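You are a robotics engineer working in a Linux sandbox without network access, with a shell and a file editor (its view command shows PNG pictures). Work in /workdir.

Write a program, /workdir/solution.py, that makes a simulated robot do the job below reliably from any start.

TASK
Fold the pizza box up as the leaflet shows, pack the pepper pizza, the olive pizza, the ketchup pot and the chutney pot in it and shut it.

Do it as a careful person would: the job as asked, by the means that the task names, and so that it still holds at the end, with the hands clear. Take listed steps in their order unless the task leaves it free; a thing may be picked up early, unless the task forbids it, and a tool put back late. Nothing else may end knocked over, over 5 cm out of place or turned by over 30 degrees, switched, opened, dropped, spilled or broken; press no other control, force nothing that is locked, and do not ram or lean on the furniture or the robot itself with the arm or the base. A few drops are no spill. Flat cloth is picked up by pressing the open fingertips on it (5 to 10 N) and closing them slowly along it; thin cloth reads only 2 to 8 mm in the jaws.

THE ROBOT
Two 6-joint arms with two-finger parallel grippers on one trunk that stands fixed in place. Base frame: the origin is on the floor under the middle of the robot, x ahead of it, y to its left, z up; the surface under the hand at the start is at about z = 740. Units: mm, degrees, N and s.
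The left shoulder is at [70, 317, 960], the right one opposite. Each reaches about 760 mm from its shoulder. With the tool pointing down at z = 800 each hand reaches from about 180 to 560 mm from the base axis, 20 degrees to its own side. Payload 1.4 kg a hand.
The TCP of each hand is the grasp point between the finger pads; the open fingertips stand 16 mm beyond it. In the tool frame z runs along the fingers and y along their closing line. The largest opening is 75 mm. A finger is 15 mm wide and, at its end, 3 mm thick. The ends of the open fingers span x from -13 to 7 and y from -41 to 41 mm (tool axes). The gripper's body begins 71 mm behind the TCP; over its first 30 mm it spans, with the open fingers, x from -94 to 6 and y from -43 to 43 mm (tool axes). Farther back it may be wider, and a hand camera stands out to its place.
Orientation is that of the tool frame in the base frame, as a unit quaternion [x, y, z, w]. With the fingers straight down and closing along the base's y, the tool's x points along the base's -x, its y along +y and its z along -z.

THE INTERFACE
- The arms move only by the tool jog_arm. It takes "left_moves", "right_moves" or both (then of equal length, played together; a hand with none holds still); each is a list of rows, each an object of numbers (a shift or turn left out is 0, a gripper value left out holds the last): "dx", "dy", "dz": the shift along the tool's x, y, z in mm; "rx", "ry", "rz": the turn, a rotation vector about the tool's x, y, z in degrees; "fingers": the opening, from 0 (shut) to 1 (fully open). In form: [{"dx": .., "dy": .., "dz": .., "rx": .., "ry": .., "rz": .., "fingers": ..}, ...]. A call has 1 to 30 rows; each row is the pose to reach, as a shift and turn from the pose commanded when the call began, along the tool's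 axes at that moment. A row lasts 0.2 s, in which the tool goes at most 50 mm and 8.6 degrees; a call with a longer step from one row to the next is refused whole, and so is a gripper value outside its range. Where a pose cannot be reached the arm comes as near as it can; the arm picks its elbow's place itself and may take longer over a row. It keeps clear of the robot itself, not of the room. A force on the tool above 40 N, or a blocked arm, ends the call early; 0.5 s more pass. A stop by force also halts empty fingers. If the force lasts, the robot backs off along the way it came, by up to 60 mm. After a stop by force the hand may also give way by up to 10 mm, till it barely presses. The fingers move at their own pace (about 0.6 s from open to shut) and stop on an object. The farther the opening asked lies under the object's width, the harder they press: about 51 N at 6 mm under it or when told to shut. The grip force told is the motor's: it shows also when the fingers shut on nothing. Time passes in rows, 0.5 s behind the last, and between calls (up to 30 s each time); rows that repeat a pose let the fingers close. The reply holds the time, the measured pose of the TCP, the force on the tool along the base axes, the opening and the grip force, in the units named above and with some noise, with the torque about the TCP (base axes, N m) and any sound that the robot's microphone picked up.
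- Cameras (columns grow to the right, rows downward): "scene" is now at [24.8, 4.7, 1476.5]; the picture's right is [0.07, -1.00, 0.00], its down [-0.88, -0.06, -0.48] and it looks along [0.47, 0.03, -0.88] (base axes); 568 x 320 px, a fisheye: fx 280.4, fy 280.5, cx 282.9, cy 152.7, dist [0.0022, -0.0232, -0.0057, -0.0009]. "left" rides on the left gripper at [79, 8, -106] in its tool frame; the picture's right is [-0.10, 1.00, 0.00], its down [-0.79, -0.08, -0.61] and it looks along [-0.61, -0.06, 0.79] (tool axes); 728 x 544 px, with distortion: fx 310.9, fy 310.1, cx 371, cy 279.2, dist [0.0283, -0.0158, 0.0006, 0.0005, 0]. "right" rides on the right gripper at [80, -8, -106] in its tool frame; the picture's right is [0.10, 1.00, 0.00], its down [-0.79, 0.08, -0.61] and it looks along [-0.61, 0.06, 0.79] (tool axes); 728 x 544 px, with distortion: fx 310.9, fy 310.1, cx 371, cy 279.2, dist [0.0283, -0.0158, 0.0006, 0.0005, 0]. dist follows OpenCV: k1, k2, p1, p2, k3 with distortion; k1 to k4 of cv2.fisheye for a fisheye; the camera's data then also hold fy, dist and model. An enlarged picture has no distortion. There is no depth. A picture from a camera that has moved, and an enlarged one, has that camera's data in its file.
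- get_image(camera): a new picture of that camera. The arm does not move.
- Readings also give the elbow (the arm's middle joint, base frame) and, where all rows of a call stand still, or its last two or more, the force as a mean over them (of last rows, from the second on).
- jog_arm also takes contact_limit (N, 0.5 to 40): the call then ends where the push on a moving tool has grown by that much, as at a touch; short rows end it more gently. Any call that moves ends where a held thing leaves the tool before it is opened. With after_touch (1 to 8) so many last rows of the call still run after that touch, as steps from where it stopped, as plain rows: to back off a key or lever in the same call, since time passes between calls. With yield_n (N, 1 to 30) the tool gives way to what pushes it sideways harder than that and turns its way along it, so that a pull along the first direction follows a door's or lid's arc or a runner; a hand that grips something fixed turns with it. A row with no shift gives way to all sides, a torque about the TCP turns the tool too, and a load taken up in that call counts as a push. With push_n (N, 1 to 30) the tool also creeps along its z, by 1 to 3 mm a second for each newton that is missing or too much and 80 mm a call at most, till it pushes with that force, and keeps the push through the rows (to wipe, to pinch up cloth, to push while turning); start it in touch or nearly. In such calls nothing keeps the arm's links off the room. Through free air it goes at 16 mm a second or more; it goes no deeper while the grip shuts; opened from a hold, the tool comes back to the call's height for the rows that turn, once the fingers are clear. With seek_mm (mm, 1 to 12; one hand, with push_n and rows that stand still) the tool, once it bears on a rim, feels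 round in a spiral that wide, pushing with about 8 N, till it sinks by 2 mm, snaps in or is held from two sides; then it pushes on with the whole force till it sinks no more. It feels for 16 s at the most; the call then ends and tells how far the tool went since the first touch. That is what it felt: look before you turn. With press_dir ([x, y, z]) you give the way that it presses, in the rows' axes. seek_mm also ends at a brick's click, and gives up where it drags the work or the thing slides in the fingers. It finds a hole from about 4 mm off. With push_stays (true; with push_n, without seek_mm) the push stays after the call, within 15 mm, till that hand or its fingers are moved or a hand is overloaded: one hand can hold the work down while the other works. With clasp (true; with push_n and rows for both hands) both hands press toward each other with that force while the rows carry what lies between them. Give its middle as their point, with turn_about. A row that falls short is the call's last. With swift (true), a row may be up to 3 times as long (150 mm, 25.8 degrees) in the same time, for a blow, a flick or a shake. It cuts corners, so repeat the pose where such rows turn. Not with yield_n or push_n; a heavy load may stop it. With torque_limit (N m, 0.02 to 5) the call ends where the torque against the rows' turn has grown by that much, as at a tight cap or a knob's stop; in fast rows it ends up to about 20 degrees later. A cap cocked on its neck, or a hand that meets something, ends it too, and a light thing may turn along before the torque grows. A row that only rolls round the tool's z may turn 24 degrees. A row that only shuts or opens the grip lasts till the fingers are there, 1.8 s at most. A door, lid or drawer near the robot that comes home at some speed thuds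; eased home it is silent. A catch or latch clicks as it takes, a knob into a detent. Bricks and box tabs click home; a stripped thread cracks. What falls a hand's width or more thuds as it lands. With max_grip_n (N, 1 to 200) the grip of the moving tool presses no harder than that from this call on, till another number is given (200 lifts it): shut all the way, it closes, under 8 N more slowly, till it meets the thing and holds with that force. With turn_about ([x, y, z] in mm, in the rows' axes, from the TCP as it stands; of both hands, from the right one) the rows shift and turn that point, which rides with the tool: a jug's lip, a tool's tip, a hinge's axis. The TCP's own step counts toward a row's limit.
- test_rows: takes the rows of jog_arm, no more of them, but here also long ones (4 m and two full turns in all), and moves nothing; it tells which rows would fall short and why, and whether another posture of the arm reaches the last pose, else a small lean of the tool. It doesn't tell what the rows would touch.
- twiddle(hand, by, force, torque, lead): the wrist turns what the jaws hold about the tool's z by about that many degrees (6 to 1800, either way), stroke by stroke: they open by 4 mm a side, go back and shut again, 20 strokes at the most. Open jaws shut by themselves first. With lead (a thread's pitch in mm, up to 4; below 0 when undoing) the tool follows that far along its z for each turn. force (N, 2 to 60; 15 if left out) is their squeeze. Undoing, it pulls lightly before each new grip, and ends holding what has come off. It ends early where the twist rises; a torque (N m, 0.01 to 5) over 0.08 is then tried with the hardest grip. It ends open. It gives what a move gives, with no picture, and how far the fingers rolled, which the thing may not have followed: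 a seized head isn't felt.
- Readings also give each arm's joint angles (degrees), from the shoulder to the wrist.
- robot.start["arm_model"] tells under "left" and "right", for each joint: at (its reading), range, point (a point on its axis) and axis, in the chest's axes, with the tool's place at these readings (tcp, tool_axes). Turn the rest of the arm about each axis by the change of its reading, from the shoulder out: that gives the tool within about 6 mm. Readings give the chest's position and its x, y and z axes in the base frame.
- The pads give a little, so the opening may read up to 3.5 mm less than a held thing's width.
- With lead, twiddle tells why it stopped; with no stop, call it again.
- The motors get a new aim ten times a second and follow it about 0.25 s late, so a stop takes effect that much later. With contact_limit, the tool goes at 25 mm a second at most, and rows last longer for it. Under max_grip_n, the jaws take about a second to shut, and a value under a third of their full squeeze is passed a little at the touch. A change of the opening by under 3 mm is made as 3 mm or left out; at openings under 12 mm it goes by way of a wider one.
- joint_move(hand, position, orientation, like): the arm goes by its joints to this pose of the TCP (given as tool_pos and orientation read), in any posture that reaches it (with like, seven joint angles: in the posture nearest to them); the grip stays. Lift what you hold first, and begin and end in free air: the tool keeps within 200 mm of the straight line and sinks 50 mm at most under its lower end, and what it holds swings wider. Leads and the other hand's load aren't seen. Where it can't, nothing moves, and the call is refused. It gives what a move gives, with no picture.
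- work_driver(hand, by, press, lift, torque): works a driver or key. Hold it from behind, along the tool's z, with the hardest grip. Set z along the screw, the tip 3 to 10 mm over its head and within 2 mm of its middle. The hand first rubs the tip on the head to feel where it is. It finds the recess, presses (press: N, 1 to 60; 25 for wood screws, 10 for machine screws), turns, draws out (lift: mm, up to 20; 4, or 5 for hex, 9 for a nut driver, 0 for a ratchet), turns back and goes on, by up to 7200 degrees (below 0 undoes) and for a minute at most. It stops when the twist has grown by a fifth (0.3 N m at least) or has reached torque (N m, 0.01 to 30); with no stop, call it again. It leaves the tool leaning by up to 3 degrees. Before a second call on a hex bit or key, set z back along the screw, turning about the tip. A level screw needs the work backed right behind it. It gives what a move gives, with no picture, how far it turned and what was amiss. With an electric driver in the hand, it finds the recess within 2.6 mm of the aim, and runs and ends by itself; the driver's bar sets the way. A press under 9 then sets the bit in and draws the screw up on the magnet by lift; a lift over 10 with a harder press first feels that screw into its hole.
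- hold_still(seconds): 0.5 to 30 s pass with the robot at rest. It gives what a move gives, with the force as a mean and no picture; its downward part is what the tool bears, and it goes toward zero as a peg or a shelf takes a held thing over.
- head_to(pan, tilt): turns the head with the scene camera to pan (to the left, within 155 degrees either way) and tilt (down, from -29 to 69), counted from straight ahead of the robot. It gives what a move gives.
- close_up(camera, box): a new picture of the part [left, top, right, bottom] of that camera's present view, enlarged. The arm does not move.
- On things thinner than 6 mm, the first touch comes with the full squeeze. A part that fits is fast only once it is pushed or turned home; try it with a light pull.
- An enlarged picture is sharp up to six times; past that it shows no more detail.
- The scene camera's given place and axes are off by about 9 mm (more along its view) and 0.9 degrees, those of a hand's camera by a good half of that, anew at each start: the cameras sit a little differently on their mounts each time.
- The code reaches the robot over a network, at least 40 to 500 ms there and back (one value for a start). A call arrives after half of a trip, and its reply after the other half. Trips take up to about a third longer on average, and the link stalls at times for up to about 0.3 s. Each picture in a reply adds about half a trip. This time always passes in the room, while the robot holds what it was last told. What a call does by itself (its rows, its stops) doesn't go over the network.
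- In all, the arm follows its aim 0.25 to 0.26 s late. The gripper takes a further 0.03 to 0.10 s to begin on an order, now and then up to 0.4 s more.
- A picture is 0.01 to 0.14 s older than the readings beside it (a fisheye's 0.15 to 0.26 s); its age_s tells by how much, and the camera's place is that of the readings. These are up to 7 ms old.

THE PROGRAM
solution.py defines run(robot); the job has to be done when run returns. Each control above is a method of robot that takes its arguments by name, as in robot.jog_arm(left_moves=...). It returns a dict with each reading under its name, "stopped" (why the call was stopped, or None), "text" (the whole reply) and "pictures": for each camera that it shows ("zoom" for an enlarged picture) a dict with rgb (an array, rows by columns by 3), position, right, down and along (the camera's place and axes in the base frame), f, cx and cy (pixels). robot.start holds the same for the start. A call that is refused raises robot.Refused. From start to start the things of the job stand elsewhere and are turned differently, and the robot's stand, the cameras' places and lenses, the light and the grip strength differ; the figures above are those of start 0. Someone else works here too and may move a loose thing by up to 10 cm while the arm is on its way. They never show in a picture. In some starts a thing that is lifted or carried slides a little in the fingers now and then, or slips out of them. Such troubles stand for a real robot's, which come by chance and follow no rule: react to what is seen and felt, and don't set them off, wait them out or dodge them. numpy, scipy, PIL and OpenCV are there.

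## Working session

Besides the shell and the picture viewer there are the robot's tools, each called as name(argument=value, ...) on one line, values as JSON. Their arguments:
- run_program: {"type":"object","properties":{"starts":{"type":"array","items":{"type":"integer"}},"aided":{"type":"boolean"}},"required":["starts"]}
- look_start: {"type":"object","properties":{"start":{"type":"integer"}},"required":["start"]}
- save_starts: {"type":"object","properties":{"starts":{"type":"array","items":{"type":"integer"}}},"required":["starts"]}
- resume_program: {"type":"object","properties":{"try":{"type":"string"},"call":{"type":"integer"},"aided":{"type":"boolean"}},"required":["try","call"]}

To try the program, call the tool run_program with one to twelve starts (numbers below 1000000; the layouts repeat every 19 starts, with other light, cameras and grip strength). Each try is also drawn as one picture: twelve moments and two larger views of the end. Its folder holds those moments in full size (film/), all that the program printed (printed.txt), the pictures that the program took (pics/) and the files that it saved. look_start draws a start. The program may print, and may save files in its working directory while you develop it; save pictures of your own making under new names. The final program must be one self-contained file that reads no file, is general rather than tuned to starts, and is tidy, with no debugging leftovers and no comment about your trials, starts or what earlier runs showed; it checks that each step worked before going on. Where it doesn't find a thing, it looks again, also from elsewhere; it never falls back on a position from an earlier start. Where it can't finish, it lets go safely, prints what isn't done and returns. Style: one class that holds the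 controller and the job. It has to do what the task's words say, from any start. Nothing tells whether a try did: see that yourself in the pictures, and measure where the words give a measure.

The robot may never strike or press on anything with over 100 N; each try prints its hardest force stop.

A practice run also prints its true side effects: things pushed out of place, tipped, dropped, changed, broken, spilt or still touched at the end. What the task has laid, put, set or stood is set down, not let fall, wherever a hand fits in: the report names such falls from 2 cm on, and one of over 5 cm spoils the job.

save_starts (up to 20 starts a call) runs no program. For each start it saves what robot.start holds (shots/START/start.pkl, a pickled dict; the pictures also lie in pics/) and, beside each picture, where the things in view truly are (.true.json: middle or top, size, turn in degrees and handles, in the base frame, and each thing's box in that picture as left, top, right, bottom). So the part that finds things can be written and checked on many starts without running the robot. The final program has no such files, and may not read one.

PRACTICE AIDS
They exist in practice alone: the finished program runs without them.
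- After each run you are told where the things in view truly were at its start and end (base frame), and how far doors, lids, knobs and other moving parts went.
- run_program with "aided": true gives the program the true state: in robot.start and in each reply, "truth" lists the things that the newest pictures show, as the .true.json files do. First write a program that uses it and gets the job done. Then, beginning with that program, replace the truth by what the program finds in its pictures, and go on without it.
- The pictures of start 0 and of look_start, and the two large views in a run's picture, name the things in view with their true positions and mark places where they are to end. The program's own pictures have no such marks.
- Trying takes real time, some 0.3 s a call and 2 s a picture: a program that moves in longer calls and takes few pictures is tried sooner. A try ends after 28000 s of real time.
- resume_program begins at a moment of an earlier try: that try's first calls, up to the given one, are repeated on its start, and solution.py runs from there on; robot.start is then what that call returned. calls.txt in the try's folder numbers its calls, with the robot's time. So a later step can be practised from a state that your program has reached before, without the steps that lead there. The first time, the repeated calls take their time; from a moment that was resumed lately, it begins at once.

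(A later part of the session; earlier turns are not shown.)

```bash
cd /workdir; ls; wc -l src/*; ls runs | tail -20
```

```text
__pycache__
dev
mk.sh
pics
runs
shots
solution.py
src
src_ctx10
src_ctx11
src_ctx8
src_ctx9
start0
tmp
   167 src/a_head.py
   327 src/b_arm.py
    98 src/c1_pictures.py
   147 src/c2_survey.py
   143 src/c3_calibrate.py
    72 src/c4_box.py
    88 src/d_plan.py
   183 src/e_fold.py
    94 src/f_straddle.py
   116 src/g_slide.py
   203 src/h_pack.py
   167 src/i_shut.py
   226 src/j_job.py
    43 src/x_dev.py
  2074 total
064_start6
064_start7
064_start8
064_start9
065_start0
065_start12
065_start14
065_start15
065_start17
065_start8
066_start12
066_start13
066_start16
066_start18
066_start3
066_start4
067_start13
068_start12
069_start12
070_start12
```

```bash
cd /workdir; cat src/a_head.py src/b_arm.py
```

```text
"""Folds a pizza box from its flat blank, packs two pizzas and two pots into it and shuts it.

Lengths are mm and angles degrees. The box frame has its origin on the table under the middle of the
base, x toward the box's right side, y toward its lid and z up.
"""
import itertools
import re

import cv2
import numpy as np
from scipy.ndimage import grey_erosion, map_coordinates
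from scipy.optimize import least_squares
from scipy.spatial.transform import Rotation

HANDS = ('left', 'right')
OTHER = {'left': 'right', 'right': 'left'}
TABLE = 740.0
X, Y, Z = np.eye(3)

# The arms: six joints each, the left one mirrored.
MIRROR = {'left': -1, 'right': 1}
JOINT_MIN = np.array([-148.0, -88, 24, -88, 2, -118])
JOINT_MAX = np.array([173.0, 118, 175, 88, 178, 118])
STIFFNESS = np.array([300.0, 380, 300, 13, 14, 11])  # N m / rad
UPPER_ARM, FOREARM, WRIST, ELBOW_BEND = 264.0, 252.3, 73.8, 13.77
WRIST_TO_TCP = np.array([44.0, 0, 166.5])
OPEN, TIP = 75.0, 16.0
PARKED = np.array([-75.0, 0, 95, 85, 90, 0])
PLATFORM = np.array([[-120.0, -395, 797], [167, 395, 885]])
# Balls that fill a finger (x, y beyond its pad, z, radius) and the rest of the hand (x, y, z, radius).
FINGER_BALLS = np.array([[0, 3, 0, 4], [-18, 3, 0, 4], [-2, 7, -19, 8], [-36, 7, -19, 8], [-8, 14, -44, 14],
                         [-40, 14, -44, 14], [-72, 14, -44, 14], [-15, 16, -66, 20], [-72, 16, -66, 20.0]])
HAND_BALLS = np.array([[-44, 0, -88, 45], [-44, 0, -125, 38], [-44, 0, -166, 42], [82, 0, -115, 26],
                       [42, 0, -125, 16], [5, 0, -130, 16.0]])
LINK_RADII = np.array([46.0, 40, 42, 38, 38, 40, 48, 52, 45, 45])


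def mirrored(outline):
    return [(-x, y) for x, y in outline[::-1]]


def symmetric(half):
    return half + mirrored(half)


# The blank. Each panel: its parent, a point on its crease, the axis it folds about, its outline.
PANELS = {
    'base': (None, None, None, symmetric([(101.6, -96.6), (101.6, 96.6)])),
    'front wall': ('base', (0, -96.6), -X, symmetric([(102.4, -146.6), (102.4, -96.6)])),
    'wall top': ('front wall', (0, -146.6), -X, symmetric([(98, -153.3), (98, -146.6)])),
    'inner wall': ('wall top', (0, -153.3), -X, symmetric(
        [(37.6, -199.3), (40.7, -202.6), (71.2, -202.6), (73.7, -199.3), (94.9, -199.3), (97.7, -153.3)])),
    'back wall': ('base', (0, 96.6), X, symmetric([(101.5, 96.6), (101.5, 146.7)])),
    'lid': ('back wall', (0, 146.7), X, symmetric([(97.1, 146.7), (97.1, 329.5)])),
    'flap': ('lid', (0, 329.5), X, symmetric([(92, 329.5), (80.3, 371.4)])),
}
SIDES = {'right': 1, 'left': -1}
for _side, _sign in SIDES.items():
    _flip = list if _sign > 0 else mirrored
    PANELS.update({
        f'{_side} side': ('base', (_sign * 101.6, 0), -_sign * Y, _flip(
            [(101.6, -93.1), (151.5, -93.1), (151.5, 93.1), (101.6, 93.1)])),
        f'{_side} front ear': (f'{_side} side', (0, -93.1), -X, _flip(
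            [(104.8, -93.1), (104.8, -151.8), (138.3, -151.8), (148.8, -133), (148.8, -93.1)])),
        f'{_side} back ear': (f'{_side} side', (0, 93.1), X, _flip(
            [(105, 93.1), (149.2, 93.1), (149.2, 130), (139.3, 149.5), (105, 149.5)])),
        f'{_side} wing': ('lid', (_sign * 97.1, 0), -_sign * Y, _flip(
            [(97.1, 153), (104.8, 154.2), (112.9, 159.3), (122, 168.8), (131.2, 182), (139.3, 198.3),
             (139.3, 306), (97.1, 322.8)])),
    })
SLOT = [(37.2, -92), (74.5, -92), (74.5, -87), (37.2, -87)]
CARD = 3.0
# How far each kind of panel is overbent, and the angle at which it then has to rest.
BENDS = {'side': (154, 86), 'flap': (116, 56), 'wing': (166, 94)}
# The steepest tilt of a hand that stands on the card.
TILT = 38.0
# What goes into the box, and where; the tray that it comes on.
PLACES = {'pepper pizza': (-24, 42), 'olive pizza': (-24, -30), 'ketchup pot': (59, 42), 'chutney pot': (59, -30)}
SIZES = {'pizza': (114, 52, 22), 'pot': (46, 46, 32), 'tray': (150, 300, 14)}
FLOOR = 4.0
LEANS = range(-30, 31, 10)
# The room that the folded box takes with its lid laid back.
OPEN_BOX = np.array([[-104.0, -99, 0], [104, 360, 53]])
# What has to lie on the table.
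BORNE = np.array([[-50, -50, 0], [50, -50, 0], [-50, 100, 0], [50, 100, 0], [0, 300, 0.0]])


def vec(*values):
    return np.array(values, float)


def unit(v):
    return v / (np.linalg.norm(v, axis=-1, keepdims=True) + 1e-12)


def turn(vector):
    """Rotation matrices of rotation vectors in degrees."""
    v = np.radians(np.asarray(vector, float))
    return Rotation.from_rotvec(v.reshape(-1, 3)).as_matrix().reshape(v.shape + (3,))


def turn_vector(matrix):
    return np.degrees(Rotation.from_matrix(matrix.reshape(-1, 3, 3)).as_rotvec()).reshape(matrix.shape[:-1])


def about(axis, angle):
    """Rotation matrices about the axis number 0, 1 or 2."""
    a = np.radians(angle)
    m = np.zeros(np.shape(a) + (3, 3))
    i, j = (axis + 1) % 3, (axis + 2) % 3
    m[..., axis, axis] = 1
    m[..., i, i] = m[..., j, j] = np.cos(a)
    m[..., j, i] = np.sin(a)
    m[..., i, j] = -m[..., j, i]
    return m


def apply(matrix, v):
    return (matrix @ np.asarray(v, float)[..., None])[..., 0]


def cos_sin(angle):
    return np.cos(np.radians(angle)), np.sin(np.radians(angle))


def inside(outline, points):
    a = np.asarray(outline, float)
    b = np.roll(a, -1, 0)
    x, y = points[..., :1], points[..., 1:2]
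    crossing = a[:, 0] + (y - a[:, 1]) * (b[:, 0] - a[:, 0]) / (b[:, 1] - a[:, 1] + 1e-12)
    return (((a[:, 1] > y) != (b[:, 1] > y)) & (x < crossing)).sum(-1) % 2 == 1


def box_distance(points, low, high):
    """Signed distance from an upright box."""
    d = np.maximum(low - points, points - high)
    return np.linalg.norm(np.maximum(d, 0), axis=-1) + np.minimum(d.max(-1), 0)


class Trouble(Exception):
    """A step did not work out."""


class PizzaBoxJob:
    """The controller of both arms and the job."""

    def __init__(self, robot):
        self.robot = robot
        self.reading = robot.start
        self.aim = {hand: self.read_pose(hand) for hand in HANDS}
        self.heard = ''
        self.adrift = {hand: True for hand in HANDS}
        self.opening = {hand: OPEN for hand in HANDS}
        self.offsets = {camera: np.zeros(6) for camera in HANDS + ('scene',)}
        self.trim = {hand: np.zeros(6) for hand in HANDS}
        self.mounts = {camera: np.zeros(6) for camera in HANDS + ('scene',)}
        self.random = np.random.default_rng(0)
        self.palette = {}
        self.overview = self.table = self.box = None
        self.angles = {name: 0.0 for name in PANELS if name != 'base'}
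        self.doubts = {name: 0.0 for name in self.angles}
        self.locked, self.home, self.undone = False, None, ['find the blank']
        self.obstacles = {}
        self.things = {}
        self.rim = self.rim_points()
        self.outlines = [np.vstack([np.linspace(a, b, 1 + int(np.linalg.norm(a - b) / 40), endpoint=False) for a, b in zip(outline, np.roll(outline, -1, 0))])
                         for outline in (np.array(panel[3]) for panel in PANELS.values())]

    # ---------------------------------------------------------------- kinematics

    @staticmethod
    def chain(hand, q):
        """The TCP, the tool's axes, and the shoulder, elbow, wrist and roll joints at the joint angles q."""
        s = MIRROR[hand]
        frame = about(2, s * q[..., 0])
        joints = [vec(60, -300 * s, 960) + 20 * frame[..., 0]]
        pitches = np.cumsum(q[..., 1:4], -1) - [0, ELBOW_BEND, 0]
        for i, length in enumerate((UPPER_ARM, FOREARM, WRIST)):
            link = frame @ about(1, pitches[..., i])
            joints.append(joints[-1] + length * link[..., 2])
        axes = link @ about(0, s * (q[..., 4] - 90)) @ about(2, s * q[..., 5])
        return joints[-1] + axes @ WRIST_TO_TCP, axes, joints

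    @staticmethod
    def solve(hand, position, axes):
        """The joint angles for a pose of the TCP; out of reach, the arm is stretched toward it."""
        s = MIRROR[hand]
        w = position - axes @ WRIST_TO_TCP - vec(60, -300 * s, 960)
        swing = np.degrees(np.arctan2(w[..., 1], w[..., 0]))
        m = about(2, -swing) @ axes
        pitch = np.degrees(np.arctan2(m[..., 0, 2], m[..., 2, 2])) % 360
        yaw = np.degrees(np.arcsin(np.clip(-m[..., 1, 2], -1, 1)))
        n = about(0, -yaw) @ about(1, -pitch) @ m
        roll = np.degrees(np.arctan2(n[..., 1, 0], n[..., 0, 0]))
        c, sn = cos_sin(pitch)
        r, z = np.hypot(w[..., 0], w[..., 1]) - 20 - WRIST * sn, w[..., 2] - WRIST * c
        bend = np.arccos(np.clip((r * r + z * z - UPPER_ARM ** 2 - FOREARM ** 2) / (2 * UPPER_ARM * FOREARM), -1, 1))
        shoulder = np.degrees(np.arctan2(r, z) - np.arctan2(FOREARM * np.sin(bend), UPPER_ARM + FOREARM * np.cos(bend)))
        elbow = np.degrees(bend) + ELBOW_BEND
        return np.stack([s * swing, shoulder, elbow, pitch - shoulder - elbow, 90 + s * yaw, s * roll], -1)

    def joint_margin(self, hand, q):
        q = q - self.offsets[hand]
        return np.minimum(q - JOINT_MIN, JOINT_MAX - q).min(-1)

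    def read_pose(self, hand):
        return vec(*self.reading[hand + '_tool_pos']), Rotation.from_quat(self.reading[hand + '_orientation']).as_matrix()

    def joints(self, hand):
        """The true joint angles, by the readings and the calibration."""
        return self.solve(hand, *self.read_pose(hand)) + self.offsets[hand]

    def aimed_joints(self, hand):
        return self.solve(hand, *self.aim[hand]) + self.offsets[hand] - self.trim[hand]

    def pose(self, hand):
        return self.chain(hand, self.joints(hand))[:2]

    def force(self, hand):
        return vec(*self.reading[hand + '_contact_force'])

    def spring(self, hand, q, point, force):
        """How far the soft joints must be aimed past q for a point of the tool to push with this force."""
        position, axes, _ = self.chain(hand, q + np.vstack([np.zeros(6), 0.01 * np.eye(6)]))
        moved = position + axes @ point
        torque = (moved[1:] - moved[0]) @ force / np.radians(0.01) / 1000
        return np.clip(np.degrees(torque / STIFFNESS), -9.5, 9.5)

    # ---------------------------------------------------------------- motion

    def call(self, control, **arguments):
        reply = getattr(self.robot, control)(**arguments)
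        if 'left_tool_pos' in reply:
            self.reading = reply
        self.heard += str(reply.get('heard', ''))
        return reply

    def play(self, paths, **options):
        """Plays rows of true joint angles and opening (7 numbers each), for one hand or for both together.
        Gives why it ended early, or None, and the number of rows that are done."""
        count = max(len(path) for path in paths.values())
        for first in range(0, count, 30):
            moves, ends = {}, {}
            for hand, path in paths.items():
                rows = np.asarray(path)[np.minimum(np.arange(first, min(first + 30, count)), len(path) - 1)]
                position, axes, _ = self.chain(hand, rows[:, :6] - self.offsets[hand] + self.trim[hand])
                origin, frame = self.aim[hand]
                values = np.c_[(position - origin) @ frame, turn_vector(frame.T @ axes), np.clip(rows[:, 6] / OPEN, 0, 1)]
                moves[hand + '_moves'] = [dict(zip(('dx', 'dy', 'dz', 'rx', 'ry', 'rz', 'fingers'), row))
                                          for row in values.tolist()]
                ends[hand] = (position[-1], axes[-1]), rows[-1, 6]
                self.adrift[hand] |= np.diff(np.r_[self.opening[hand], rows[:, 6]]).max() > 0.5
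            reply = self.call('jog_arm', **moves, **options)
            short = [f'{key}: {reply[key]}' for key in reply if 'hand out of reach' in key]
            stopped = reply['stopped'] or ''.join(short)
            for hand, (aim, opening) in ends.items():
                self.aim[hand] = self.read_pose(hand) if stopped else aim
                self.opening[hand] = opening
                self.adrift[hand] |= bool(short)
            if stopped:
                row = re.search(r'row (\d+)', stopped)
                return stopped, first + (int(row[1]) if row else 0)
        return None, count

    def anchor(self, hand):
        """Makes sure of the commanded pose, from which the rows count: letting go of a thing shifts it."""
        if not self.adrift[hand]:
            return
        position, axes = self.read_pose(hand)
        try:
            self.call('joint_move', hand=hand, position=position.tolist(), like=self.reading[hand + '_joint angles'],
                      orientation=Rotation.from_matrix(axes).as_quat().tolist())
            self.adrift[hand], self.aim[hand] = False, (position, axes)
        except self.robot.Refused:
            pass

    def rows_through(self, hand, waypoints, step=45.0, spin=8.0):
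        """Rows from the present aim through the waypoints, straight in the joints between them."""
        rows = [np.r_[self.aimed_joints(hand), self.opening[hand]]]
        for waypoint in waypoints:
            for count in itertools.count(1):
                part = np.linspace(rows[-1], waypoint, count + 1)
                position, axes, _ = self.chain(hand, part[:, :6])
                turns = np.linalg.norm(turn_vector(axes[:-1].transpose(0, 2, 1) @ axes[1:]), axis=1)
                if np.linalg.norm(np.diff(position, axis=0), axis=1).max() <= step and turns.max() <= spin:
                    break
            rows += list(part[1:])
        return rows[1:]

    def waypoint(self, hand, place, axes, opening=None, finger=0, force=(0, 0, 0)):
        """Joint angles and opening that put a fingertip (-1, 1, or 0 for between them) at a place, pushing."""
        opening = self.opening[hand] if opening is None else opening
        point = vec(0, finger * opening / 2, TIP)
        q = self.solve(hand, place - axes @ point, axes)
        return np.r_[q + self.spring(hand, q, point, vec(*force)), opening]

    def fingertip(self, hand, finger=0):
        position, axes = self.pose(hand)
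        return position + axes @ vec(0, finger * self.reading[hand + '_grip_width'] / 2, TIP)

    def move(self, waypoints, step=12.0, rest=0, holding=False, **options):
        """Moves each hand through its waypoints; a stop by force is trouble. Tells whether a hold has lasted."""
        paths = {hand: self.rows_through(hand, points, step) for hand, points in waypoints.items()}
        paths = {hand: path + path[-1:] * rest for hand, path in paths.items()}
        for _ in range(5):
            stopped, done = self.play(paths, **options)
            if not stopped or holding and 'left the tool' in stopped:
                return not stopped
            if 'left the tool' not in stopped and 'out of reach' not in stopped:
                break
            paths = {hand: self.rows_through(hand, path[done:] or path[-1:]) for hand, path in paths.items()}
        raise Trouble(f'the arm was stopped: {stopped}')

    def bear_down(self, hand, row, finger, force):
        """Trims the aim till the fingertip presses down with this force."""
        for _ in range(3):
            lacking = force - self.force(hand)[2]
            if abs(lacking) < 3.5:
                break
            self.trim[hand] = self.trim[hand] + self.spring(hand, row[:6], vec(0, finger * row[6] / 2, TIP), -np.clip(lacking, -10, 10) * Z)
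            self.move({hand: [row]})

    def settle(self, hand, goal, step=20.0):
        """Goes to a waypoint in free air and trims the aim till the joints have got there."""
        self.anchor(hand)
        self.move({hand: [goal]}, step)
        for _ in range(6):
            lacking = goal[:6] - self.joints(hand)
            self.trace(hand, lacking, self.chain(hand, goal[:6])[0] - self.pose(hand)[0])
            if np.linalg.norm(self.chain(hand, goal[:6])[0] - self.pose(hand)[0]) < 1.5 and abs(lacking).max() < 1.2:
                break
            self.trim[hand] = np.clip(self.trim[hand] + 0.8 * lacking, -3, 3)
            self.move({hand: [goal]})

    # ---------------------------------------------------------------- keeping clear

    @staticmethod
    def hand_balls(opening):
        fingers = FINGER_BALLS + [0, opening / 2, 0, 0]
        return np.vstack([fingers, fingers * [1, -1, 1, 1], HAND_BALLS])

    def arm_balls(self, hand, q, opening):
        """Middles and radii of balls that fill the hand and the arm."""
        position, axes, (shoulder, elbow, wrist, roll) = self.chain(hand, q)
        balls = self.hand_balls(opening)
        across = unit(np.cross(wrist - elbow, elbow - shoulder))
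        knee = elbow + 58 * np.cross(across, wrist - elbow) / FOREARM + 14 * (wrist - elbow) / FOREARM
        links = [roll + 66 * np.cross(across, roll - wrist) / WRIST, (wrist + roll) / 2, wrist, 0.75 * wrist + 0.25 * knee,
                 (wrist + knee) / 2, 0.25 * wrist + 0.75 * knee, knee, elbow, (2 * elbow + shoulder) / 3, (elbow + 2 * shoulder) / 3]
        middles = position[..., None, :] + balls[:, :3] @ np.swapaxes(axes, -1, -2)
        return np.concatenate([middles, np.stack(links, -2)], -2), np.r_[balls[:, 3], LINK_RADII]

    def room_distance(self, points):
        """Distance from the platform, the leaflet and whatever else stands on the table."""
        distance = box_distance(points, *PLATFORM)
        for origin, yaw, low, high, lean in self.obstacles.values():
            local = (points - origin) @ about(2, yaw)
            d = box_distance(local, low, high)
            if lean:
                c, s = cos_sin(lean)
                d = np.maximum(d, local[..., 2] * s - (local[..., 1] - low[1]) * c)
            distance = np.minimum(distance, d)
        return distance

    def things_distance(self, points, skip=(), things=None):
        """Distance from the tray, the pizzas and the pots."""
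        distance = np.full(points.shape[:-1], 1e3)
        for name, pose in (things or self.things).items():
            if name not in skip:
                size = vec(*SIZES[name.split()[-1]])
                origin, frame = self.box_frame(pose)
                local = (points - origin) @ frame
                if name.endswith('pot'):
                    local[..., 0], local[..., 1] = np.hypot(local[..., 0], local[..., 1]), 0
                distance = np.minimum(distance, box_distance(local, size * [-0.5, -0.5, 0], size * [0.5, 0.5, 1] + FLOOR * Z * (name != 'tray')))
        return distance

    def card_distance(self, points, angles, skip=()):
        """Distance of points in the box frame from the box's panels."""
        distance = np.full(points.shape[:-1], 1e3)
        for name, (axes, shift) in self.panel_frames(angles).items():
            if name not in skip:
                outline = np.array(PANELS[name][3])
                low, high = np.r_[outline.min(0), 0], np.r_[outline.max(0), CARD]
                distance = np.minimum(distance, box_distance((points - shift) @ axes, low, high))
        return distance

    @staticmethod
    def gap(first, second):
        """The least distance between two sets of balls."""
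        a, ra, b, rb = (np.float32(part) for part in (*first, *second))
        squares = (a * a).sum(-1)[..., :, None] + (b * b).sum(-1)[..., None, :] - 2 * a @ np.swapaxes(b, -1, -2)
        return (np.sqrt(np.maximum(squares, 0)) - ra[:, None] - rb).min((-1, -2))

    def clearance(self, hand, q, opening):
        """How far the arm stays from everything at these joint angles, beyond what the other arm needs."""
        middles, radii = self.arm_balls(hand, q, opening)
        other = self.arm_balls(OTHER[hand], self.joints(OTHER[hand]), self.opening[OTHER[hand]])
        distance = np.minimum(self.room_distance(middles), np.minimum(self.things_distance(middles), middles[..., 2] - TABLE) - 12)
        if self.box is None:
            distance = np.minimum(distance, middles[..., 2] - TABLE - 100)
        else:
            distance = np.minimum(distance, self.card_distance(self.in_box(middles), self.angles) - 12)
        return np.minimum((distance - radii).min(-1), self.gap((middles, radii), other) - 25)

    def route(self, hand, goal, opening):
        """Waypoints through free air to the goal's joint angles."""
        ends = np.array([self.aimed_joints(hand), goal])
        width = max(opening, self.opening[hand])
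        at_ends = self.clearance(hand, ends, width)
        places = self.chain(hand, ends)[0]
        even = np.linspace(0, 1, 10)[1:]
        shares = np.array([even ** 1.7, even, even, 1 - (1 - even) ** 1.7])[..., None]

        def shortfalls(vias):
            corners = np.concatenate([np.tile(ends[0], (len(vias), 1, 1)), vias, np.tile(goal, (len(vias), 1, 1))], 1)
            steps = np.diff(corners, axis=1)
            q = corners[:, :-1, None] + steps[:, :, None] * shares
            away = np.linalg.norm(self.chain(hand, q)[0][..., None, :] - places, axis=-1)
            wanted = np.minimum((at_ends - 3 + 0.2 * away).min(-1), 30)
            return np.maximum(wanted - self.clearance(hand, q, width), 0), np.linalg.norm(steps, axis=-1)

        best = ends[0] + (goal - ends[0]) * vec(0.2, 0.5, 0.8)[:, None]
        if shortfalls(best[None])[0].max() == 0:
            return [goal]
        for number in range(24):
            noise = self.random.normal(size=(30, 3, 6)) + self.random.normal(size=(30, 1, 6))
            vias = best + noise * [8, 10, 12, 14, 10, 10] * self.random.uniform(0.1, 1.3, (30, 1, 1))
            vias[0], vias[1:8, :, 1] = best, vias[1:8, :, 1] - (15 if number == 0 else 0)
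            vias = np.clip(vias, JOINT_MIN + self.offsets[hand] + 4, JOINT_MAX + self.offsets[hand] - 4)
            lacking, lengths = shortfalls(vias)
            worst = lacking.max((1, 2))
            chosen = np.argmin(30 * worst + (lacking.mean(2) * lengths).sum(1) + lengths.sum(1))
            best = vias[chosen]
            if worst[chosen] < number / 4:
                break
        if worst[chosen] > 20:
            raise Trouble(f'no free way for the {hand} arm')
        return list(best) + [goal]

    def travel(self, hand, goal, rest=0):
        """Goes through free air to a waypoint."""
        self.trim[hand] = np.zeros(6)
        self.anchor(hand)
        self.move({hand: [np.r_[q, goal[6]] for q in self.route(hand, goal[:6], goal[6])]}, 45, rest)

    def park(self, *hands):
        for hand in hands:
            if abs(self.aimed_joints(hand) - PARKED).max() > 8:
                self.travel(hand, np.r_[PARKED, OPEN])

    # ---------------------------------------------------------------- the box's shape

    def box_frame(self, box=None):
        """The origin and axes of a pose on the table: x, y, turn and, where a hand has seen it so, height."""
        box = self.box if box is None else box
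        return np.concatenate([box[..., :2], TABLE + box[..., 3:].sum(-1, keepdims=True)], -1), about(2, box[..., 2])

    def in_box(self, points):
        origin, axes = self.box_frame()
        return (points - origin) @ axes

    def in_room(self, points):
        origin, axes = self.box_frame()
        return origin + np.asarray(points, float) @ axes.T

    @staticmethod
    def panel_frames(angles):
        """For each panel, the turn and shift that take it from the flat blank to its folded place."""
        shape = np.shape(angles['lid'])
        frames = {'base': (np.tile(np.eye(3), shape + (1, 1)), np.zeros(shape + (3,)))}
        for name, (parent, crease, axis, _) in PANELS.items():
            if parent:
                axes, shift = frames[parent]
                pivot, fold = vec(*crease, CARD / 2), about(abs(axis).argmax(), axis.sum() * angles[name])
                frames[name] = axes @ fold, shift + apply(axes, pivot - fold @ pivot)
        return frames

    @staticmethod
    def rim_points(spacing=5.0):
        """Points along the cut edges of the flat blank: their panels, places and outward directions."""
        numbers, places, outward = [], [], []
        loops = [(name, panel[3], 1) for name, panel in PANELS.items()] + [('base', SLOT, -1), ('base', mirrored(SLOT), -1)]
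        for name, outline, sign in loops:
            for a, b in zip(np.array(outline), np.roll(outline, -1, 0)):
                count = max(1, int(np.linalg.norm(b - a) / spacing))
                points = a + (b - a) * (np.arange(count)[:, None] + 0.5) / count
                normal = sign * unit(b - a)[::-1] * [1, -1]
                joined = np.any([inside(panel[3], points + 0.7 * normal) for other, panel in PANELS.items() if other != name], 0)
                for point in points[~joined]:
                    numbers.append(list(PANELS).index(name))
                    places.append(np.r_[point, CARD / 2])
                    outward.append(np.r_[normal, 0])
        return np.array(numbers), np.array(places), np.array(outward)
```

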